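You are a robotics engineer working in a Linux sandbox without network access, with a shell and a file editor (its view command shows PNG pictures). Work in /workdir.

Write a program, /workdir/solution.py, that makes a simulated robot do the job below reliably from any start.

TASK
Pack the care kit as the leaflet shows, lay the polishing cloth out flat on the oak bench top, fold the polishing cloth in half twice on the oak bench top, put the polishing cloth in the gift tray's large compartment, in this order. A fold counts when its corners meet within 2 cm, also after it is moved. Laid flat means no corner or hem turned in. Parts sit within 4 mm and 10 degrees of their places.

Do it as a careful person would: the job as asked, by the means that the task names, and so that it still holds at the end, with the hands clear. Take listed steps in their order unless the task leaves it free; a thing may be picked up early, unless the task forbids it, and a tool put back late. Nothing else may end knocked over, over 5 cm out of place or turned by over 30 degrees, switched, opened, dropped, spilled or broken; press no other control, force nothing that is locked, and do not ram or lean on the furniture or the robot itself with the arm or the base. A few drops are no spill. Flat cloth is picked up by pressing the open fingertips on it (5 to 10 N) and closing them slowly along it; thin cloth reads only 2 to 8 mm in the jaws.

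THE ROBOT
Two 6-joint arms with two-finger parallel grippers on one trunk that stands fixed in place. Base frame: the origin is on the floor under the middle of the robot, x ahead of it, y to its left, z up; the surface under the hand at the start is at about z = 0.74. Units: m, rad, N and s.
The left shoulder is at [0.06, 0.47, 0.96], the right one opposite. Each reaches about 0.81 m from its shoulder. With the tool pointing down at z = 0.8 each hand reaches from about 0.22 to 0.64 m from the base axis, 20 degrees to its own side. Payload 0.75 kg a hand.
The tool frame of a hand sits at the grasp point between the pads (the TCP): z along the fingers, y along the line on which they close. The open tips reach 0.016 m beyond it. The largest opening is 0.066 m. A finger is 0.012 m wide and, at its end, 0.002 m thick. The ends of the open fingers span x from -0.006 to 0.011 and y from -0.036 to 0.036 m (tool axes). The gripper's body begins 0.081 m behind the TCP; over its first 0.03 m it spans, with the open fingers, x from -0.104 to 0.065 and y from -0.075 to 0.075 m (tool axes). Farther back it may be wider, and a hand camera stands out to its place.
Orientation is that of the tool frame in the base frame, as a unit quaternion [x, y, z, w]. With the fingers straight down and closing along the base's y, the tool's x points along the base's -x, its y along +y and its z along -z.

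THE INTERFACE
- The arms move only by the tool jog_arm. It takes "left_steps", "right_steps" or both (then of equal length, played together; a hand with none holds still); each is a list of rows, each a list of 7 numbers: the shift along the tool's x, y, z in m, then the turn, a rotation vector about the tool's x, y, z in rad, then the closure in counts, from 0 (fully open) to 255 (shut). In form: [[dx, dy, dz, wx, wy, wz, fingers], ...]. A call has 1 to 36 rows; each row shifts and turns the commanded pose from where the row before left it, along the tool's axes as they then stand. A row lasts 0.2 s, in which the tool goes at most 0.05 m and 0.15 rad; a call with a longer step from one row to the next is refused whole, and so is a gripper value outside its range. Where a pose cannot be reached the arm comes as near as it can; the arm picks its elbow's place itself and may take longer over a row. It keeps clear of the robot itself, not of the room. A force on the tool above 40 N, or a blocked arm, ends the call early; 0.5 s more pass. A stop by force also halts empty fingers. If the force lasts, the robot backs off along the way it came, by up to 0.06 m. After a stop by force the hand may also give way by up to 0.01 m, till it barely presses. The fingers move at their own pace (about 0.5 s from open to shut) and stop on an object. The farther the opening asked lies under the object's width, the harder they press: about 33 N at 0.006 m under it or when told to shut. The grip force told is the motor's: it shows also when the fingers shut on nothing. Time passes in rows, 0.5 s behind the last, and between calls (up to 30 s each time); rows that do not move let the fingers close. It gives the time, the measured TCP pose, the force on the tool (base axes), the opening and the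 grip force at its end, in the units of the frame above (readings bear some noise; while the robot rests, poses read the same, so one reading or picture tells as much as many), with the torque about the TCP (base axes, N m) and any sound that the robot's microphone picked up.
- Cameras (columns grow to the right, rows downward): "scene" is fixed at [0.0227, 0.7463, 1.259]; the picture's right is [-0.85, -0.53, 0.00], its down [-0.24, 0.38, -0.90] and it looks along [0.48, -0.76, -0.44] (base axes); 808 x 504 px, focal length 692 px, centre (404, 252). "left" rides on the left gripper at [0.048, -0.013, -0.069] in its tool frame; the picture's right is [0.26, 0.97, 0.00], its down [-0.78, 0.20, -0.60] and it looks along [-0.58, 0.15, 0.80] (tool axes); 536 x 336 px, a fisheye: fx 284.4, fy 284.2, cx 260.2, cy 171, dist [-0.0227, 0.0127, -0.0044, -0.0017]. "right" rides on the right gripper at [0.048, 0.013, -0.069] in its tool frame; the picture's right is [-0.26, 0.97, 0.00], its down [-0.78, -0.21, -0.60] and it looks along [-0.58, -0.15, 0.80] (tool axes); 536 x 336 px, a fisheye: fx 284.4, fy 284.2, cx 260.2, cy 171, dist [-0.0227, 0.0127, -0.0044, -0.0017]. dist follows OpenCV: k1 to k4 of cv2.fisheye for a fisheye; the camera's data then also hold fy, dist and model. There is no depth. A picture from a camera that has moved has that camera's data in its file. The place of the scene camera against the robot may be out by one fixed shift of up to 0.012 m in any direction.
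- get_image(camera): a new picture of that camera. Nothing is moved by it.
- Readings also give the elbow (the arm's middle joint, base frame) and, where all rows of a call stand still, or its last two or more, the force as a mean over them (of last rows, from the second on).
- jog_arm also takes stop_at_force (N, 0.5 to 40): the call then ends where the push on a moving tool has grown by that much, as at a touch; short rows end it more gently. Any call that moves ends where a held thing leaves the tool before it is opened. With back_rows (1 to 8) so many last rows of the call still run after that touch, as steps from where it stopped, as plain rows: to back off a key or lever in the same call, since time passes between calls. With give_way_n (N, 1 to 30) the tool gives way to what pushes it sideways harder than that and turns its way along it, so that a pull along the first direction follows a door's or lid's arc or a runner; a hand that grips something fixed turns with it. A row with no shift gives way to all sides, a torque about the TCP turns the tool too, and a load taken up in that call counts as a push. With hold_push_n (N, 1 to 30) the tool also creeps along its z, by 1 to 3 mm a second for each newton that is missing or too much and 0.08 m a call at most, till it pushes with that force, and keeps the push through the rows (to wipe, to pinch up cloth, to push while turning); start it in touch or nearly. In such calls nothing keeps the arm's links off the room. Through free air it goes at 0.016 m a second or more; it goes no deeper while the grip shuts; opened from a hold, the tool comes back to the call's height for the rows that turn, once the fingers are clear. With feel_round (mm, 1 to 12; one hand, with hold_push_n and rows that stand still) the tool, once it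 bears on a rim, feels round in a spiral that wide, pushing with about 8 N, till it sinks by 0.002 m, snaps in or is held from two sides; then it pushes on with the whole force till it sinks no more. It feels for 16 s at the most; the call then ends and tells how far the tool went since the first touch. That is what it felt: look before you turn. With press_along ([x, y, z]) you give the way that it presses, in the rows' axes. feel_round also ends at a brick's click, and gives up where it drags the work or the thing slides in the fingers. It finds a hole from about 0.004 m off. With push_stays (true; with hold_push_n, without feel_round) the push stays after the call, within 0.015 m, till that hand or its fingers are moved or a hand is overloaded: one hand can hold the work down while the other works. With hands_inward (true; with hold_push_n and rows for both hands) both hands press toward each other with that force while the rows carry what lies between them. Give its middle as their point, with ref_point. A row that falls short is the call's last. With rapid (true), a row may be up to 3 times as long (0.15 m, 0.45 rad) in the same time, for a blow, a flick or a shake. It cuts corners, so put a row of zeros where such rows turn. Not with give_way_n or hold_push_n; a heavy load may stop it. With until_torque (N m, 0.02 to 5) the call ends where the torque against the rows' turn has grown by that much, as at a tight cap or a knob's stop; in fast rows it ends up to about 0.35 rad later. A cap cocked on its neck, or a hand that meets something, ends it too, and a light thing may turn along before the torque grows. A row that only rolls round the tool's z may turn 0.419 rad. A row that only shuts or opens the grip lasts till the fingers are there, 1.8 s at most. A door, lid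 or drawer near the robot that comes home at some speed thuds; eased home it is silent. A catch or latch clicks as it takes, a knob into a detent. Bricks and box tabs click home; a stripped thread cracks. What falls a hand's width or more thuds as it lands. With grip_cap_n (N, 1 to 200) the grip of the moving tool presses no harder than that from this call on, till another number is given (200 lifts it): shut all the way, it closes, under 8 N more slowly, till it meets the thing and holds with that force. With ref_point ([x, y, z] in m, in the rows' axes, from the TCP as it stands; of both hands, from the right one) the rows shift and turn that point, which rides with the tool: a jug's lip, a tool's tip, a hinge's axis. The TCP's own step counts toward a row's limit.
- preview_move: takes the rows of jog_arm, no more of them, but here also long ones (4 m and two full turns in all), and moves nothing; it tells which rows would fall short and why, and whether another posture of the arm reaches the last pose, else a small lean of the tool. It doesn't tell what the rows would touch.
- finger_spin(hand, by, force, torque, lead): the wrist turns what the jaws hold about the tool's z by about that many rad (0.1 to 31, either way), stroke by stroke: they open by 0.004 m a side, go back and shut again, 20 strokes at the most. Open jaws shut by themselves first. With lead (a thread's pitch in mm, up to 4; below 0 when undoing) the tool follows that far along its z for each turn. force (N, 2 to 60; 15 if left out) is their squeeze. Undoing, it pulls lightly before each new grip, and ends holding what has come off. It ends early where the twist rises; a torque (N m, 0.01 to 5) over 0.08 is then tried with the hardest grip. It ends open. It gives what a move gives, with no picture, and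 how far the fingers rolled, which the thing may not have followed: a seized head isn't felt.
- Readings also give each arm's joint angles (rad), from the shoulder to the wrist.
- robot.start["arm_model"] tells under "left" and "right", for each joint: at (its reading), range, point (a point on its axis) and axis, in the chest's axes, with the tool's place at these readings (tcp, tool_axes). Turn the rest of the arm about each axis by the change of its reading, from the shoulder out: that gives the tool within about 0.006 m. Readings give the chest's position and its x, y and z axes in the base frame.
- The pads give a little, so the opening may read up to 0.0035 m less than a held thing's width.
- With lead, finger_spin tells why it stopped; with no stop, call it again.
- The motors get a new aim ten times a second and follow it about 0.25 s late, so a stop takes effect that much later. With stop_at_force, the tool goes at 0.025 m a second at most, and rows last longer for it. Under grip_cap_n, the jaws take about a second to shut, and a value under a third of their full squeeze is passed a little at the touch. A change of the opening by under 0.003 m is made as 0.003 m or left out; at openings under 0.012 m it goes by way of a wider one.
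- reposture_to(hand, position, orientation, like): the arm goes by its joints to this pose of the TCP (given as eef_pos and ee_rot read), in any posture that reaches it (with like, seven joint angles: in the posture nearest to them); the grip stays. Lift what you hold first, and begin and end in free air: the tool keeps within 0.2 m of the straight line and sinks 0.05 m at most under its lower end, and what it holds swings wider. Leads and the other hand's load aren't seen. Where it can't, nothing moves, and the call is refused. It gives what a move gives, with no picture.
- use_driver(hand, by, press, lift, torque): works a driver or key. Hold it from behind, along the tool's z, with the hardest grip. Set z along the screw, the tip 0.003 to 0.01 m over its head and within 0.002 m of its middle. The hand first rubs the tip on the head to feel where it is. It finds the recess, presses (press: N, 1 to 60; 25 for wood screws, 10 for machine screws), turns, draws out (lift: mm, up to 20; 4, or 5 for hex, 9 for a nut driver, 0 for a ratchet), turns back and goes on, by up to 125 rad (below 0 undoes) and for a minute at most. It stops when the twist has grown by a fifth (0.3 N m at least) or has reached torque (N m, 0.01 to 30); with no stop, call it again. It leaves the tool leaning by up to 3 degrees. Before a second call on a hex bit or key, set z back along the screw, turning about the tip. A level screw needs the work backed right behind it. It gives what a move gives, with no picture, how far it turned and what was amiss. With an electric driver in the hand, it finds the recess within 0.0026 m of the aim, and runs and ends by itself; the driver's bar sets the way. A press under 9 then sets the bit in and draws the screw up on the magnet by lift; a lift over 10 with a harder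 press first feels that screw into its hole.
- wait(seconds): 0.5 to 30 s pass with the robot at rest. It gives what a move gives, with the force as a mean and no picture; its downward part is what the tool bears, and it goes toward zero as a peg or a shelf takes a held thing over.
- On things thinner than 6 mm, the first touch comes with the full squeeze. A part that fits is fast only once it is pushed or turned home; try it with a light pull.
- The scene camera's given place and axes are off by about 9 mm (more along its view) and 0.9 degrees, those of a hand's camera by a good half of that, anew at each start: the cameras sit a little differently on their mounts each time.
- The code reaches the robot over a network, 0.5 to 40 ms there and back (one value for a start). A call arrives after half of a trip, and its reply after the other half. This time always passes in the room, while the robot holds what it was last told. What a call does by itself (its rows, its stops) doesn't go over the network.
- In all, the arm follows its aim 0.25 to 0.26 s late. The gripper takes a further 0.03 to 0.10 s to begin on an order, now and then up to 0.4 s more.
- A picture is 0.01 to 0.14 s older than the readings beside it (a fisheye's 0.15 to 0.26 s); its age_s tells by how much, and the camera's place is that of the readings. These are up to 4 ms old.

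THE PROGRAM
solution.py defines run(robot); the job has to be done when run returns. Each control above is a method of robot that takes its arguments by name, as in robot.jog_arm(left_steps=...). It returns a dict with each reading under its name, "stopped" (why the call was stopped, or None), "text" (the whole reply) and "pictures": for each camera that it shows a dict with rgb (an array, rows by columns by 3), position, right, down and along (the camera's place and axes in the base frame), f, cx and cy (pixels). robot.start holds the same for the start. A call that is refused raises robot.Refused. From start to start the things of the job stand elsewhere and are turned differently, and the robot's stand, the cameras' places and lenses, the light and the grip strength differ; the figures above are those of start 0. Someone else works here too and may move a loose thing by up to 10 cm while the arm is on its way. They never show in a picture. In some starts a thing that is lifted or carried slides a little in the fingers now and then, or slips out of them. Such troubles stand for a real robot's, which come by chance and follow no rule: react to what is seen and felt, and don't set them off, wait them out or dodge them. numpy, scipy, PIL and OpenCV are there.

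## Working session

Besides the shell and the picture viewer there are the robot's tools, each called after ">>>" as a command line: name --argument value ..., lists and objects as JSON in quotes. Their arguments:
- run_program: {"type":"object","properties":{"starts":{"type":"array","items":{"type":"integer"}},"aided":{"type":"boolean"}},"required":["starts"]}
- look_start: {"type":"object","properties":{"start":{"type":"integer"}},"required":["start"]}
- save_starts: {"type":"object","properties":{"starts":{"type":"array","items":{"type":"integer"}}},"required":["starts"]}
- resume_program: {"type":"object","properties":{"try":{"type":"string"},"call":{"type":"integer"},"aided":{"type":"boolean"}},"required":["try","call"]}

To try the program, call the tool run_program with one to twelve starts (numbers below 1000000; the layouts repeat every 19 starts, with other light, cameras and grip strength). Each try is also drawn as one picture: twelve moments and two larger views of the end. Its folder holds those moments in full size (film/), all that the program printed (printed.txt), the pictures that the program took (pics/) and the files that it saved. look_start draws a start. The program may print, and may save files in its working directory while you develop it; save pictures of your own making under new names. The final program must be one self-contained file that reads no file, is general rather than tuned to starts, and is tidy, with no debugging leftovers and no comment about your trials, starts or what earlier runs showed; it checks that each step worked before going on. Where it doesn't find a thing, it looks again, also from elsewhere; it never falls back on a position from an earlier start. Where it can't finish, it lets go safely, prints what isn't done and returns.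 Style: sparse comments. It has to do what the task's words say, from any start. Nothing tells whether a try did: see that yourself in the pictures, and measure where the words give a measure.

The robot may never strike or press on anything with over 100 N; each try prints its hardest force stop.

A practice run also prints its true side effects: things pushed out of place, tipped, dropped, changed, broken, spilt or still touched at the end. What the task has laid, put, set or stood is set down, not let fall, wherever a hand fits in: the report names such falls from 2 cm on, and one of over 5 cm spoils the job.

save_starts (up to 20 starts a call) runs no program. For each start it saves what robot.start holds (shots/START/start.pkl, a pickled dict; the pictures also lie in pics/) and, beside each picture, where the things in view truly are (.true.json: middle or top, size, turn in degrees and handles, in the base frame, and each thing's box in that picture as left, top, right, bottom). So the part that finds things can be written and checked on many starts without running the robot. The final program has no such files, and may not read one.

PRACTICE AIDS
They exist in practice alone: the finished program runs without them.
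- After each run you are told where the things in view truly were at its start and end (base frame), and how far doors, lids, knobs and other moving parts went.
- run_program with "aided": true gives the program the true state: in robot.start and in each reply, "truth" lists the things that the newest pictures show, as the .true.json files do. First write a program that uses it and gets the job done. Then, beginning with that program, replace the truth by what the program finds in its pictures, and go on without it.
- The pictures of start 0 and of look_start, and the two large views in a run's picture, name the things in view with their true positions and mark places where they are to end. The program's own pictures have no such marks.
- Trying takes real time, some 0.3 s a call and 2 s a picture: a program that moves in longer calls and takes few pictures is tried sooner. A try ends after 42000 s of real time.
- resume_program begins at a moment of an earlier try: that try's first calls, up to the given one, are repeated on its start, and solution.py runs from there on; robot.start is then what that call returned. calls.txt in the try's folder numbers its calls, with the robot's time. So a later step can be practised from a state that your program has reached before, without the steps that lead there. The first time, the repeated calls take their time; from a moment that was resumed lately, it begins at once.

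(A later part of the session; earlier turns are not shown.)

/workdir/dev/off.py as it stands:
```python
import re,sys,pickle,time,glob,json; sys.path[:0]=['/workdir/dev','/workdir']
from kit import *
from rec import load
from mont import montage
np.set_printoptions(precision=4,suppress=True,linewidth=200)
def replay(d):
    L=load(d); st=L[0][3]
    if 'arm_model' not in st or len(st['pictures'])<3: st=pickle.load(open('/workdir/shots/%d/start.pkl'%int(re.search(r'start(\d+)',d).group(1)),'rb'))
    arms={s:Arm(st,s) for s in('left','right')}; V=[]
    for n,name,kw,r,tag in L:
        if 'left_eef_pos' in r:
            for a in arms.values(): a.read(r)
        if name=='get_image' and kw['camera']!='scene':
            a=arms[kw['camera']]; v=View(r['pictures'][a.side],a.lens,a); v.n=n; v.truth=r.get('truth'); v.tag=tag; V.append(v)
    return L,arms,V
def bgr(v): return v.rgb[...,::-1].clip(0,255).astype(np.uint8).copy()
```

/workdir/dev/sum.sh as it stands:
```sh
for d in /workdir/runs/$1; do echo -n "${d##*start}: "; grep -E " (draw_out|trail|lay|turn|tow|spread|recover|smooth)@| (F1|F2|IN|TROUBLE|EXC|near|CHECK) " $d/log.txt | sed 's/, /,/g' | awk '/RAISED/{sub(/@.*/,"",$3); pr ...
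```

>>> run_program --starts '[1,2,5,6,7,8,9,11,15,16,17,18]' --aided true

```text
start 1: the program ran to its end; ended at 483 s after 253 calls; force stops 0; side effects: care basket was pushed out of place; picture: runs/113_start1/film.png
truly, at the start (base frame, m): silver dip jar middle [0.44, 0.313, 0.769], turned 39.0 degrees; gem wash bottle middle [0.545, 0.292, 0.786], turned 25.0 degrees; rouge stick middle [0.502, 0.267, 0.78], turned -91.0 degrees; polish stick middle [0.381, 0.28, 0.78], turned 82.0 degrees; buffing block middle [0.295, 0.286, 0.771], turned -71.0 degrees; polishing cloth middle [0.577, -0.387, 0.759], its own corners [[0.698, -0.346, 0.781], [0.531, -0.275, 0.745], [0.455, -0.415, 0.745], [0.626, -0.478, 0.747]], 41% lying open; oak bench top top [0.645, 0.085, 0.74], turned -90.0 degrees; gift tray's large compartment top [0.396, 0.085, 0.745], turned -90.0 degrees; gift tray middle [0.43, 0.085, 0.753], turned -90.0 degrees; care goods board middle [0.435, 0.267, 0.744], turned -91.0 degrees; small basket middle [0.574, -0.384, 0.77], turned -119.0 degrees
truly, at the end (base frame, m): silver dip jar middle [0.44, 0.313, 0.769], turned 39.0 degrees; gem wash bottle middle [0.545, 0.292, 0.786], turned 25.0 degrees; rouge stick middle [0.502, 0.267, 0.78], turned -91.0 degrees; polish stick middle [0.381, 0.28, 0.78], turned 82.0 degrees; buffing block middle [0.295, 0.286, 0.771], turned -71.0 degrees; polishing cloth middle [0.401, 0.108, 0.751], its own corners [[0.349, 0.027, 0.746], [0.35, 0.031, 0.752], [0.348, 0.04, 0.75], [0.356, 0.028, 0.748]], 24% lying open; oak bench top top [0.645, 0.085, 0.74], turned -90.0 degrees; gift tray's large compartment top [0.396, 0.085, 0.745], turned -90.0 degrees; gift tray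 middle [0.43, 0.085, 0.753], turned -90.0 degrees; care goods board middle [0.435, 0.267, 0.744], turned -91.0 degrees; care kit leaflet middle [0.764, 0.177, 0.873], turned -80.0 degrees; teal t-shirt middle [0.627, 0.63, 0.766], its own corners (two of the hem, then the upper outer ends) [[0.604, 0.685, 0.746], [0.651, 0.66, 0.742], [0.593, 0.621, 0.741], [0.773, 0.632, 0.747]], the middle of its top edge [0.665, 0.591, 0.742], 20% lying open

start 2: the program ran to its end; ended at 558 s after 288 calls; force stops 0; side effects: care basket was pushed out of place; picture: runs/113_start2/film.png
truly, at the start (base frame, m): silver dip jar middle [0.404, 0.24, 0.772], turned 163.0 degrees; gem wash bottle middle [0.562, 0.265, 0.786], turned -90.0 degrees; rouge stick middle [0.507, 0.265, 0.78], turned -90.0 degrees; polish stick middle [0.352, 0.351, 0.75], turned -180.0 degrees; buffing block middle [0.305, 0.242, 0.771], turned -4.0 degrees; polishing cloth middle [0.484, -0.341, 0.759], its own corners [[0.559, -0.238, 0.781], [0.382, -0.275, 0.745], [0.4, -0.434, 0.745], [0.576, -0.387, 0.747]], 41% lying open; oak bench top top [0.645, 0.085, 0.74], turned -90.0 degrees; gift tray's large compartment top [0.396, 0.085, 0.745], turned -90.0 degrees; gift tray middle [0.43, 0.085, 0.753], turned -90.0 degrees; care goods board middle [0.44, 0.265, 0.744], turned -90.0 degrees; small basket middle [0.48, -0.34, 0.77], turned -84.0 degrees
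truly, at the end (base frame, m): silver dip jar middle [0.404, 0.24, 0.772], turned 163.0 degrees; gem wash bottle middle [0.562, 0.265, 0.786], turned -90.0 degrees; rouge stick middle [0.507, 0.265, 0.78], turned -90.0 degrees; polish stick middle [0.352, 0.351, 0.75], turned -180.0 degrees; buffing block middle [0.305, 0.242, 0.771], turned -4.0 degrees; polishing cloth middle [0.4, -0.119, 0.745], its own corners [[0.536, -0.194, 0.742], [0.26, -0.154, 0.748], [0.261, -0.165, 0.745], [0.534, -0.193, 0.749]], 47% lying open; oak bench top top [0.645, 0.085, 0.74], turned -90.0 degrees; gift tray's large compartment top [0.396, 0.085, 0.745], turned -90.0 degrees; gift tray middle [0.43, 0.085, 0.753], turned -90.0 degrees; care goods board middle [0.44, 0.265, 0.744], turned -90.0 degrees; teal t-shirt middle [0.627, 0.63, 0.766], its own corners (two of the hem, then the upper outer ends) [[0.604, 0.685, 0.746], [0.651, 0.66, 0.742], [0.593, 0.621, 0.741], [0.773, 0.632, 0.747]], the middle of its top edge [0.665, 0.591, 0.742], 20% lying open

start 5: the program ran to its end; ended at 515 s after 263 calls; force stops 0; side effects: care basket was pushed out of place; picture: runs/113_start5/film.png
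truly, at the start (base frame, m): silver dip jar middle [0.326, 0.266, 0.772], turned 96.0 degrees; gem wash bottle middle [0.583, 0.298, 0.786], turned 19.0 degrees; rouge stick middle [0.394, 0.249, 0.78], turned 176.0 degrees; polish stick middle [0.406, 0.348, 0.75], turned 2.0 degrees; buffing block middle [0.524, 0.285, 0.771], turned 37.0 degrees; polishing cloth middle [0.583, -0.443, 0.759], its own corners [[0.709, -0.42, 0.781], [0.555, -0.325, 0.745], [0.458, -0.453, 0.745], [0.619, -0.54, 0.747]], 41% lying open; oak bench top top [0.645, 0.085, 0.74], turned -90.0 degrees; gift tray's large compartment top [0.396, 0.085, 0.745], turned -90.0 degrees; care goods board middle [0.453, 0.269, 0.744], turned -88.0 degrees; gift tray middle [0.43, 0.085, 0.753], turned -90.0 degrees; care kit leaflet middle [0.785, 0.101, 0.873], turned -94.0 degrees
truly, at the end (base frame, m): silver dip jar middle [0.326, 0.266, 0.772], turned 96.0 degrees; gem wash bottle middle [0.583, 0.298, 0.786], turned 19.0 degrees; rouge stick middle [0.394, 0.249, 0.78], turned 176.0 degrees; polish stick middle [0.406, 0.348, 0.75], turned 2.0 degrees; buffing block middle [0.524, 0.285, 0.771], turned 37.0 degrees; polishing cloth middle [0.394, 0.096, 0.751], its own corners [[0.34, 0.028, 0.746], [0.322, 0.032, 0.753], [0.33, 0.015, 0.746], [0.336, 0.036, 0.747]], 27% lying open; oak bench top top [0.645, 0.085, 0.74], turned -90.0 degrees; gift tray's large compartment top [0.396, 0.085, 0.745], turned -90.0 degrees; gift tray middle [0.43, 0.085, 0.753], turned -90.0 degrees; care goods board middle [0.453, 0.269, 0.744], turned -88.0 degrees; care kit leaflet middle [0.785, 0.101, 0.873], turned -94.0 degrees; teal t-shirt middle [0.627, 0.63, 0.766], its own corners (two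 of the hem, then the upper outer ends) [[0.604, 0.685, 0.746], [0.651, 0.66, 0.742], [0.593, 0.621, 0.741], [0.773, 0.632, 0.747]], the middle of its top edge [0.665, 0.591, 0.742], 20% lying open

start 6: the program ran to its end; ended at 601 s after 311 calls; force stops 0; side effects: care basket was pushed out of place; picture: runs/113_start6/film.png
truly, at the start (base frame, m): silver dip jar middle [0.398, 0.268, 0.772], turned -91.0 degrees; gem wash bottle middle [0.582, 0.235, 0.757], turned -102.0 degrees; rouge stick middle [0.452, 0.318, 0.772], turned 114.0 degrees; polish stick middle [0.323, 0.208, 0.768], turned 129.0 degrees; buffing block middle [0.283, 0.32, 0.768], turned -52.0 degrees; polishing cloth middle [0.525, -0.379, 0.759], its own corners [[0.608, -0.282, 0.781], [0.429, -0.306, 0.745], [0.435, -0.466, 0.745], [0.614, -0.431, 0.747]], 40% lying open; oak bench top top [0.595, 0.085, 0.74], turned -90.0 degrees; gift tray's large compartment top [0.346, 0.085, 0.745], turned -90.0 degrees; gift tray middle [0.38, 0.085, 0.753], turned -90.0 degrees; care goods board middle [0.394, 0.268, 0.744], turned -91.0 degrees; care kit leaflet middle [0.736, 0.131, 0.873], turned -79.0 degrees; small basket middle [0.522, -0.378, 0.77], turned -88.0 degrees
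truly, at the end (base frame, m): silver dip jar middle [0.398, 0.268, 0.772], turned -91.0 degrees; gem wash bottle middle [0.582, 0.234, 0.757], turned -102.0 degrees; rouge stick middle [0.452, 0.318, 0.772], turned 114.0 degrees; polish stick middle [0.323, 0.208, 0.768], turned 129.0 degrees; buffing block middle [0.283, 0.32, 0.768], turned -52.0 degrees; polishing cloth middle [0.347, 0.101, 0.751], its own corners [[0.297, 0.019, 0.746], [0.284, 0.035, 0.754], [0.293, 0.023, 0.753], [0.3, 0.027, 0.748]], 26% lying open; oak bench top top [0.595, 0.085, 0.74], turned -90.0 degrees; gift tray's large compartment top [0.346, 0.085, 0.745], turned -90.0 degrees; gift tray middle [0.38, 0.085, 0.753], turned -90.0 degrees; care goods board middle [0.394, 0.268, 0.744], turned -91.0 degrees

start 7: the program ran to its end; ended at 552 s after 278 calls; force stops 0; side effects: care basket was pushed out of place; picture: runs/113_start7/film.png
truly, at the start (base frame, m): silver dip jar middle [0.443, 0.265, 0.772], turned -90.0 degrees; gem wash bottle middle [0.558, 0.294, 0.786], turned 25.0 degrees; rouge stick middle [0.544, 0.214, 0.772], turned -174.0 degrees; polish stick middle [0.38, 0.206, 0.77], turned 6.0 degrees; buffing block middle [0.326, 0.265, 0.771], turned -90.0 degrees; polishing cloth middle [0.691, -0.315, 0.759], its own corners [[0.796, -0.241, 0.781], [0.616, -0.22, 0.745], [0.582, -0.377, 0.745], [0.764, -0.387, 0.747]], 40% lying open; oak bench top top [0.645, 0.085, 0.74], turned -90.0 degrees; gift tray's large compartment top [0.396, 0.085, 0.745], turned -90.0 degrees; teal t-shirt middle [0.627, 0.63, 0.766], its own corners (two of the hem, then the upper outer ends) [[0.604, 0.685, 0.746], [0.651, 0.66, 0.742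], [0.593, 0.621, 0.741], [0.773, 0.632, 0.747]], the middle of its top edge [0.665, 0.591, 0.742], 20% lying open; gift tray middle [0.43, 0.085, 0.753], turned -90.0 degrees
truly, at the end (base frame, m): silver dip jar middle [0.443, 0.265, 0.772], turned -90.0 degrees; gem wash bottle middle [0.558, 0.294, 0.786], turned 25.0 degrees; rouge stick middle [0.544, 0.214, 0.772], turned -174.0 degrees; polish stick middle [0.381, 0.206, 0.77], turned 5.0 degrees; buffing block middle [0.326, 0.265, 0.771], turned -90.0 degrees; polishing cloth middle [0.412, -0.194, 0.743], its own corners [[0.527, -0.349, 0.741], [0.56, -0.072, 0.744], [0.289, -0.055, 0.741], [0.289, -0.329, 0.742]], 93% lying open; oak bench top top [0.645, 0.085, 0.74], turned -90.0 degrees; gift tray's large compartment top [0.396, 0.085, 0.745], turned -90.0 degrees; care goods board middle [0.44, 0.265, 0.744], turned -90.0 degrees; gift tray middle [0.43, 0.085, 0.753], turned -90.0 degrees

start 8: the program ran to its end; ended at 538 s after 280 calls; force stops 0; side effects: care basket was pushed out of place; picture: runs/113_start8/film.png
truly, at the start (base frame, m): silver dip jar middle [0.456, 0.273, 0.772], turned -86.0 degrees; gem wash bottle middle [0.516, 0.283, 0.786], turned 179.0 degrees; rouge stick middle [0.637, 0.207, 0.75], turned -170.0 degrees; polish stick middle [0.403, 0.286, 0.78], turned 180.0 degrees; buffing block middle [0.294, 0.279, 0.769], turned -131.0 degrees; polishing cloth middle [0.633, -0.456, 0.759], its own corners [[0.699, -0.346, 0.781], [0.526, -0.401, 0.745], [0.559, -0.557, 0.745], [0.73, -0.493, 0.747]], 40% lying open; oak bench top top [0.645, 0.085, 0.74], turned -90.0 degrees; gift tray's large compartment top [0.395, 0.085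, 0.745], turned -90.0 degrees; teal t-shirt middle [0.627, 0.63, 0.766], its own corners (two of the hem, then the upper outer ends) [[0.604, 0.685, 0.746], [0.651, 0.66, 0.742], [0.593, 0.621, 0.741], [0.773, 0.632, 0.747]], the middle of its top edge [0.665, 0.591, 0.742], 20% lying open; gift tray middle [0.43, 0.085, 0.753], turned -90.0 degrees
truly, at the end (base frame, m): silver dip jar middle [0.456, 0.273, 0.772], turned -86.0 degrees; gem wash bottle middle [0.516, 0.283, 0.786], turned 179.0 degrees; rouge stick middle [0.637, 0.207, 0.75], turned -170.0 degrees; polish stick middle [0.403, 0.286, 0.78], turned 180.0 degrees; buffing block middle [0.294, 0.279, 0.769], turned -131.0 degrees; polishing cloth middle [0.392, 0.1, 0.75], its own corners [[0.345, 0.018, 0.746], [0.331, 0.036, 0.746], [0.335, 0.027, 0.746], [0.352, 0.02, 0.748]], 27% lying open; oak bench top top [0.645, 0.085, 0.74], turned -90.0 degrees; gift tray's large compartment top [0.395, 0.085, 0.745], turned -90.0 degrees; gift tray middle [0.43, 0.085, 0.753], turned -90.0 degrees; care goods board middle [0.453, 0.272, 0.744], turned -86.0 degrees

start 9: the program ran to its end; ended at 778 s after 425 calls; force stops 0; side effects: care basket was pushed out of place; picture: runs/113_start9/film.png
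truly, at the start (base frame, m): silver dip jar middle [0.3, 0.265, 0.772], turned 167.0 degrees; gem wash bottle middle [0.578, 0.233, 0.786], turned 119.0 degrees; rouge stick middle [0.497, 0.294, 0.78], turned 12.0 degrees; polish stick middle [0.57, 0.353, 0.75], turned 1.0 degrees; buffing block middle [0.378, 0.333, 0.751], turned -90.0 degrees; polishing cloth middle [0.506, -0.325, 0.759], its own corners [[0.587, -0.226, 0.781], [0.408, -0.253, 0.745], [0.416, -0.413, 0.745], [0.595, -0.376, 0.747]], 40% lying open; oak bench top top [0.645, 0.085, 0.74], turned -90.0 degrees; gift tray's large compartment top [0.395, 0.085, 0.745], turned -90.0 degrees; gift tray middle [0.43, 0.085, 0.753], turned -90.0 degrees; care goods board middle [0.44, 0.265, 0.744], turned -90.0 degrees; small basket middle [0.502, -0.324, 0.77], turned -87.0 degrees; care kit leaflet middle [0.78, 0.054, 0.873], turned -105.0 degrees
truly, at the end (base frame, m): silver dip jar middle [0.3, 0.265, 0.772], turned 167.0 degrees; gem wash bottle middle [0.578, 0.233, 0.786], turned 119.0 degrees; rouge stick middle [0.497, 0.294, 0.78], turned 12.0 degrees; polish stick middle [0.57, 0.353, 0.75], turned 1.0 degrees; buffing block middle [0.378, 0.333, 0.751], turned -90.0 degrees; polishing cloth middle [0.4, 0.1, 0.75], its own corners [[0.357, 0.011, 0.747], [0.369, 0.015, 0.747], [0.333, 0.033, 0.75], [0.352, 0.021, 0.754]], 27% lying open; oak bench top top [0.645, 0.085, 0.74], turned -90.0 degrees; gift tray's large compartment top [0.395, 0.085, 0.745], turned -90.0 degrees; gift tray middle [0.43, 0.085, 0.753], turned -90.0 degrees; care goods board middle [0.44, 0.265, 0.744], turned -90.0 degrees; care kit leaflet middle [0.78, 0.054, 0.873], turned -105.0 degrees

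start 11: the program ran to its end; ended at 501 s after 257 calls; force stops 0; side effects: care basket was pushed out of place; picture: runs/113_start11/film.png
truly, at the start (base frame, m): silver dip jar middle [0.448, 0.317, 0.768], turned -91.0 degrees; gem wash bottle middle [0.508, 0.237, 0.786], turned 137.0 degrees; rouge stick middle [0.498, 0.298, 0.78], turned -154.0 degrees; polish stick middle [0.386, 0.204, 0.771], turned -105.0 degrees; buffing block middle [0.285, 0.256, 0.768], turned -104.0 degrees; polishing cloth middle [0.662, -0.487, 0.759], its own corners [[0.778, -0.434, 0.781], [0.604, -0.381, 0.745], [0.543, -0.529, 0.745], [0.72, -0.572, 0.747]], 41% lying open; oak bench top top [0.645, 0.085, 0.74], turned -90.0 degrees; gift tray's large compartment top [0.395, 0.085, 0.745], turned -90.0 degrees; care goods board middle [0.448, 0.265, 0.744], turned -88.0 degrees; gift tray middle [0.43, 0.085, 0.753], turned -90.0 degrees
truly, at the end (base frame, m): silver dip jar middle [0.448, 0.317, 0.768], turned -91.0 degrees; gem wash bottle middle [0.508, 0.237, 0.786], turned 137.0 degrees; rouge stick middle [0.498, 0.298, 0.78], turned -154.0 degrees; polish stick middle [0.386, 0.204, 0.771], turned -103.0 degrees; buffing block middle [0.285, 0.256, 0.768], turned -104.0 degrees; polishing cloth middle [0.39, 0.09, 0.749], its own corners [[0.327, 0.017, 0.746], [0.329, 0.025, 0.756], [0.331, 0.017, 0.754], [0.333, 0.017, 0.748]], 26% lying open; oak bench top top [0.645, 0.085, 0.74], turned -90.0 degrees; gift tray's large compartment top [0.395, 0.085, 0.745], turned -90.0 degrees; gift tray middle [0.43, 0.085, 0.753], turned -90.0 degrees; care goods board middle [0.448, 0.265, 0.744], turned -88.0 degrees

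start 15: the program ran to its end; ended at 538 s after 281 calls; force stops 0; side effects: care basket was pushed out of place; picture: runs/113_start15/film.png
truly, at the start (base frame, m): silver dip jar middle [0.51, 0.313, 0.769], turned 91.0 degrees; gem wash bottle middle [0.389, 0.298, 0.786], turned 175.0 degrees; rouge stick middle [0.514, 0.249, 0.78], turned 118.0 degrees; polish stick middle [0.433, 0.285, 0.78], turned -125.0 degrees; buffing block middle [0.267, 0.323, 0.751], turned -74.0 degrees; polishing cloth middle [0.49, -0.396, 0.759], its own corners [[0.601, -0.333, 0.781], [0.424, -0.295, 0.745], [0.375, -0.447, 0.745], [0.555, -0.476, 0.747]], 40% lying open; oak bench top top [0.645, 0.085, 0.74], turned -90.0 degrees; gift tray's large compartment top [0.396, 0.085, 0.745], turned -90.0 degrees; care goods board middle [0.443, 0.276, 0.744], turned -99.0 degrees; gift tray middle [0.43, 0.085, 0.753], turned -90.0 degrees; small basket middle [0.487, -0.394, 0.77], turned -108.0 degrees; care kit leaflet middle [0.792, 0.153, 0.873], turned -107.0 degrees
truly, at the end (base frame, m): silver dip jar middle [0.51, 0.313, 0.769], turned 91.0 degrees; gem wash bottle middle [0.389, 0.298, 0.786], turned 175.0 degrees; rouge stick middle [0.514, 0.249, 0.78], turned 118.0 degrees; polish stick middle [0.433, 0.285, 0.78], turned -125.0 degrees; buffing block middle [0.267, 0.323, 0.751], turned -74.0 degrees; polishing cloth middle [0.466, -0.212, 0.748], its own corners [[0.489, -0.2, 0.741], [0.334, -0.187, 0.741], [0.377, -0.155, 0.746], [0.582, -0.272, 0.755]], 54% lying open; oak bench top top [0.645, 0.085, 0.74], turned -90.0 degrees; gift tray's large compartment top [0.396, 0.085, 0.745], turned -90.0 degrees; small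 basket middle [0.718, -0.475, 0.77], turned -90.0 degrees; care goods board middle [0.443, 0.276, 0.744], turned -99.0 degrees; gift tray middle [0.43, 0.085, 0.753], turned -90.0 degrees; care kit leaflet middle [0.792, 0.153, 0.873], turned -107.0 degrees

start 16: the program ran to its end; ended at 524 s after 264 calls; force stops 0; side effects: care basket was pushed out of place; picture: runs/113_start16/film.png
truly, at the start (base frame, m): silver dip jar middle [0.446, 0.282, 0.772], turned -124.0 degrees; gem wash bottle middle [0.578, 0.291, 0.786], turned -110.0 degrees; rouge stick middle [0.343, 0.338, 0.75], turned 179.0 degrees; polish stick middle [0.526, 0.342, 0.75], turned 180.0 degrees; buffing block middle [0.306, 0.265, 0.771], turned 180.0 degrees; polishing cloth middle [0.532, -0.412, 0.759], its own corners [[0.575, -0.292, 0.781], [0.416, -0.378, 0.745], [0.477, -0.525, 0.745], [0.633, -0.431, 0.747]], 40% lying open; oak bench top top [0.645, 0.085, 0.74], turned -90.0 degrees; gift tray's large compartment top [0.396, 0.085, 0.745], turned -90.0 degrees; gift tray middle [0.43, 0.085, 0.753], turned -90.0 degrees; care goods board middle [0.444, 0.26, 0.744], turned -90.0 degrees; small basket middle [0.528, -0.413, 0.77], turned -67.0 degrees; care kit leaflet middle [0.76, -0.011, 0.873], turned -91.0 degrees
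truly, at the end (base frame, m): silver dip jar middle [0.446, 0.282, 0.772], turned -124.0 degrees; gem wash bottle middle [0.578, 0.291, 0.786], turned -110.0 degrees; rouge stick middle [0.343, 0.338, 0.75], turned 179.0 degrees; polish stick middle [0.526, 0.342, 0.75], turned 180.0 degrees; buffing block middle [0.306, 0.265, 0.771], turned 180.0 degrees; polishing cloth middle [0.406, -0.115, 0.752], its own corners [[0.339, -0.074, 0.741], [0.359, -0.128, 0.754], [0.314, -0.155, 0.747], [0.465, -0.148, 0.741]], 23% lying open; oak bench top top [0.645, 0.085, 0.74], turned -90.0 degrees; gift tray's large compartment top [0.396, 0.085, 0.745], turned -90.0 degrees; gift tray middle [0.43, 0.085, 0.753], turned -90.0 degrees; care goods board middle [0.444, 0.26, 0.744], turned -90.0 degrees; care kit leaflet middle [0.76, -0.011, 0.873], turned -91.0 degrees

start 17: the program ran to its end; ended at 505 s after 258 calls; force stops 0; side effects: care basket was pushed out of place; picture: runs/113_start17/film.png
truly, at the start (base frame, m): silver dip jar middle [0.481, 0.285, 0.772], turned -170.0 degrees; gem wash bottle middle [0.542, 0.253, 0.786], turned 158.0 degrees; rouge stick middle [0.394, 0.254, 0.78], turned 77.0 degrees; polish stick middle [0.351, 0.206, 0.77], turned -150.0 degrees; buffing block middle [0.337, 0.291, 0.771], turned -96.0 degrees; polishing cloth middle [0.512, -0.339, 0.759], its own corners [[0.617, -0.265, 0.781], [0.437, -0.245, 0.745], [0.404, -0.401, 0.745], [0.586, -0.412, 0.747]], 40% lying open; oak bench top top [0.645, 0.085, 0.74], turned -90.0 degrees; gift tray's large compartment top [0.396, 0.085, 0.745], turned -90.0 degrees; care goods board middle [0.44, 0.265, 0.744], turned -90.0 degrees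; gift tray middle [0.43, 0.085, 0.753], turned -90.0 degrees; small basket middle [0.509, -0.337, 0.77], turned -102.0 degrees
truly, at the end (base frame, m): silver dip jar middle [0.481, 0.285, 0.772], turned -170.0 degrees; gem wash bottle middle [0.542, 0.253, 0.786], turned 158.0 degrees; rouge stick middle [0.394, 0.254, 0.78], turned 77.0 degrees; polish stick middle [0.352, 0.206, 0.77], turned -150.0 degrees; buffing block middle [0.337, 0.291, 0.771], turned -96.0 degrees; polishing cloth middle [0.398, 0.095, 0.75], its own corners [[0.347, 0.016, 0.747], [0.338, 0.024, 0.754], [0.344, 0.015, 0.751], [0.355, 0.016, 0.747]], 27% lying open; oak bench top top [0.645, 0.085, 0.74], turned -90.0 degrees; gift tray's large compartment top [0.396, 0.085, 0.745], turned -90.0 degrees; gift tray middle [0.43, 0.085, 0.753], turned -90.0 degrees; care goods board middle [0.44, 0.265, 0.744], turned -90.0 degrees; care kit leaflet middle [0.79, 0.068, 0.873], turned -78.0 degrees

start 18: the program ran to its end; ended at 478 s after 253 calls; force stops 0; side effects: care basket was pushed out of place; picture: runs/113_start18/film.png
truly, at the start (base frame, m): silver dip jar middle [0.404, 0.25, 0.772], turned -83.0 degrees; gem wash bottle middle [0.462, 0.25, 0.786], turned 39.0 degrees; rouge stick middle [0.344, 0.35, 0.75], turned -1.0 degrees; polish stick middle [0.411, 0.314, 0.772], turned 106.0 degrees; buffing block middle [0.3, 0.213, 0.764], turned 91.0 degrees; polishing cloth middle [0.632, -0.434, 0.759], its own corners [[0.709, -0.332, 0.781], [0.531, -0.367, 0.745], [0.547, -0.526, 0.745], [0.723, -0.481, 0.747]], 41% lying open; oak bench top top [0.645, 0.085, 0.74], turned -90.0 degrees; gift tray's large compartment top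 [0.396, 0.085, 0.745], turned -90.0 degrees; care goods board middle [0.44, 0.265, 0.744], turned -90.0 degrees; gift tray middle [0.43, 0.085, 0.753], turned -90.0 degrees
truly, at the end (base frame, m): silver dip jar middle [0.404, 0.25, 0.772], turned -83.0 degrees; gem wash bottle middle [0.462, 0.25, 0.786], turned 39.0 degrees; rouge stick middle [0.344, 0.35, 0.75], turned -1.0 degrees; polish stick middle [0.411, 0.314, 0.772], turned 106.0 degrees; buffing block middle [0.3, 0.213, 0.764], turned 91.0 degrees; polishing cloth middle [0.393, 0.094, 0.749], its own corners [[0.332, 0.017, 0.746], [0.333, 0.028, 0.75], [0.339, 0.019, 0.749], [0.337, 0.021, 0.748]], 26% lying open; oak bench top top [0.645, 0.085, 0.74], turned -90.0 degrees; gift tray's large compartment top [0.396, 0.085, 0.745], turned -90.0 degrees; gift tray middle [0.43, 0.085, 0.753], turned -90.0 degrees; care goods board middle [0.44, 0.265, 0.744], turned -90.0 degrees; care kit leaflet middle [0.777, 0.204, 0.873], turned -95.0 degrees
```

```bash
cd /workdir/dev; sed -i 's/|EXC|near|CHECK) " $d\/log.txt |/|EXC|near|CHECK) " $d\/log.txt | grep -v "near .* [23]$" |/' sum.sh; sh sum.sh '113_*' | cut -c1-700; python3 s9.py 113
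```

```text
1: draw_out36 u36 w00 lay00 smooth00 w00 FLAT.00(146,t274) {173  F1 [[-3,-3,-7],[-7,4,-5]]} u52 {214  F2 [[2,4,2],[-11,5,4],[-6,3,7]] 13 13} u25 {243  IN [[6,1,2],[-1,13,4],[1,4,6]] 14 14} {253  IN [[7,1,2],[-1,13,4],[1,4,6]] 14 15} 
11: draw_out35 u36 u36 u36 u36 w99 lay99 w00 FLAT.00(152,t291) {177  F1 [[1,-4,-9],[-7,2,-1]]} u51 {218  F2 [[0,5,2],[1,6,9],[-3,5,15]] 6 16} u26 {247  IN [[6,0,2],[5,-1,6],[3,7,13]] 8 15} {257  IN [[6,0,2],[4,0,8],[2,8,10]] 9 13} 
15: draw_out37 u37 u38 u38 u39 w00 lay00 smooth99 w00 FLAT.00(171,t321) {196  F1 [[-2,-3,-8],[-9,1,-1]]} u51 {237  F2 [[16,13,2],[2,6,3],[11,10,9]] 21 21} {237  CHECK [141,142] 0.24} trail27 recover27 trail54 !spread {281  EXC SystemError('time') [('run',57),('finish',2389),('spread',2149),('} 
16: draw_out32 u32 u32 w99 lay99 w00 FLAT.00(140,t277) {165  F1 [[5,1,-11],[-4,1,1]]} u51 {206  F2 [[5,13,2],[3,11,2],[-4,4,7]] 14 14} {206  CHECK [132,154] 0.23} u26 !lay recover23 !spread {264  EXC SystemError('time') [('run',57),('finish',2389),('spread',2149),('} 
17: draw_out36 u39 w98 lay98 smooth99 smooth98 w00 w99 FLAT.99(151,t294) {178  F1 [[-4,-6,-5],[-6,9,0]]} u52 {219  F2 [[2,6,1],[3,-4,4],[-4,-7,6]] 14 15} u28 {248  IN [[8,1,0],[-3,0,4],[-9,10,5]] 19 20} {258  IN [[8,0,0],[-3,-1,4],[-9,8,7]] 19 20} 
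18: draw_out37 u38 u38 u38 w99 lay99 w00 FLAT.00(144,t268) {171  F1 [[4,-1,-4],[-4,3,-1]]} u51 {214  F2 [[1,8,2],[-4,5,2],[-4,5,3]] 8 8} u26 {243  IN [[5,3,2],[7,1,3],[2,10,4]] 10 11} {253  IN [[5,4,2],[7,2,3],[1,11,4]] 11 12} 
2: draw_out35 u37 u37 w97 lay97 smooth00 smooth00 w99 FLAT.99(148,t279) {175  F1 [[-3,-4,-8],[8,32,-4]]} {175  CHECK [143,278] 0.47} u51 w98 lay98 smooth99 smooth00 w98 FLAT.98(261,t499) {288  F1 [[2,-1,-7],[-1,11,3]]} {288  CHECK [138,277] 0.44} !spread {288  EXC SystemError('time') [('run',57),('finish',2389),('spread',2149),('} 
5: draw_out35 u35 u35 w00 lay00 w99 smooth00 u00 FLAT.00(156,t308) {183  F1 [[3,3,-4],[2,1,-4]]} u51 {224  F2 [[-5,-3,1],[3,-9,21],[-10,-13,25]] 16 30} u26 {253  IN [[-10,-13,0],[-4,8,1],[-17,4,13]] 22 23} {263  IN [[-10,-13,0],[-4,8,1],[-18,4,7]] 22 22} 
6: draw_out34 u36 u37 u37 u37 !lay recover55 w98 lay98 smooth99 smooth99 w99 FLAT.99(202,t391) {229  F1 [[9,-6,-2],[2,4,-2]]} u52 {270  F2 [[-9,8,1],[-14,-6,14],[0,-4,14]] 15 21} u27 {299  IN [[5,11,1],[-11,18,11],[-3,4,12]] 21 24} {311  IN [[3,8,2],[-4,4,7],[-13,16,8]] 21 22} 
7: draw_out36 u41 u40 u39 w98 lay98 smooth00 w00 FLAT.00(162,t314) recover95 smooth98 smooth98 u95 smooth00 smooth00 smooth00 u97 FLAT.97(256,t500) recover93 !spread {278  EXC SystemError('time') [('run',57),('finish',2389),('spread',2149),('} 
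8: draw_out35 u37 u37 u37 w98 lay98 smooth99 w99 FLAT.99(175,t334) {200  F1 [[0,-1,-2],[3,8,-7]]} u50 {241  F2 [[-6,-5,0],[-1,7,2],[-15,0,4]] 16 16} u27 {270  IN [[-9,10,0],[-10,23,2],[8,2,2]] 28 28} {280  IN [[-14,18,0],[-10,9,0],[7,2,2]] 26 26} 
9: draw_out30 trail52 u51 u50 u50 u50 u49 w98 lay98 smooth00 smooth00 w00 FLAT.00(206,t386) {233  F1 [[7,-11,0],[14,-4,1]]} u50 {274  F2 [[1,13,1],[-8,-1,7],[-17,-7,8]] 27 28} u27 {305  IN [[12,5,1],[-24,22,4],[-5,10,9]] 40 40} {315  IN [[12,4,0],[-24,22,3],[-5,10,7]] 40 40} recover27 recover27 recover27 recover27 recover27 recover27 recover27 recover27 
per hand: miss at touch (own frame), drift in gather | asym at 2cm, 9cm (x, z), hanging, finalTraceback (most recent call last):
  File "/workdir/dev/s9.py", line 24, in <module>
    row.append([(T[-4][j]-mid)@ahead,(T[-1][j]-T[-4][j])@ahead,(1000*o.hem(mid/1000,way)-T[-4][j])@way,A(0),A(1),Z(1),Z(2),C[6][n[j],1]-C[6][fa[j],1]])
                                                                                                            ~^^^
  File "/workdir/dev/s9.py", line 23, in <lambda>
    mid=500*(o.corner(ahead,way)+o.corner(-ahead,way)); A=lambda k:(C[k][fa[j]]+C[k][n[j]]-2*T[k][j])@ahead; Z=lambda k:C[k][n[j],2]-C[k][fa[j],2]
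                                                                    ~^^^
KeyError: 1
```

```bash
cd /workdir; ls; ls dev; wc -l src/*.py
```

```text
__pycache__
build.py
crop.py
dev
last.sh
mont.py
pics
runs
shots
solution.py
src
start0
tmp
__pycache__
a.py
acts.sh
b.py
ba1.py
ba2.py
c1.py
cache.py
collect.py
common.py
common_old.py
dry.py
e.py
ed.py
ev.py
f1.py
f2.py
folds.py
fv.py
g1.py
g2.py
h1.py
j1.py
k1.py
k2.py
k3.py
k4.py
kit.py
lag.py
lag2.py
lag3.py
last.py
lg.sh
m1.py
m2.py
m3.py
m4.py
m5.py
m6.py
mid.py
mk.py
o1.py
off.py
outl.py
p0.py
p1.py
p10.py
p2.py
p3.py
p4.py
p5.py
p6.py
p7.py
p8.py
p9.py
par.sh
pk.sh
pl.sh
pp.py
pr.py
pv.py
q.py
reach.py
rec.py
s1.py
s10.py
s2.py
s3.py
s4.py
s5.py
s6.py
s7.py
s8.py
s9.py
sees.py
show.py
smoke.py
stub.py
sum.sh
t1.py
t2.py
t3.py
t4.py
t5.py
t6.py
t7.py
tracer.py
v1.py
v2.py
v3.py
v4.py
v5.py
v6.py
w1.py
x.txt
x2.py
x3.py
x_b.py
x_c.py
x_cloth.py
x_d.py
x_flat.py
x_job.py
x_mid.py
x_n.py
x_pack.py
x_r.py
x_s.py
   157 src/a_geom.py
   198 src/b_view.py
   168 src/c_arm.py
   157 src/d_rig.py
   202 src/e_tray.py
    90 src/f_survey.py
    94 src/g_bench.py
   179 src/h_parts.py
   340 src/i_packer.py
   169 src/k_outline.py
   441 src/l_folder.py
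   199 src/m_folds.py
    55 src/n_job.py
  2449 total
```

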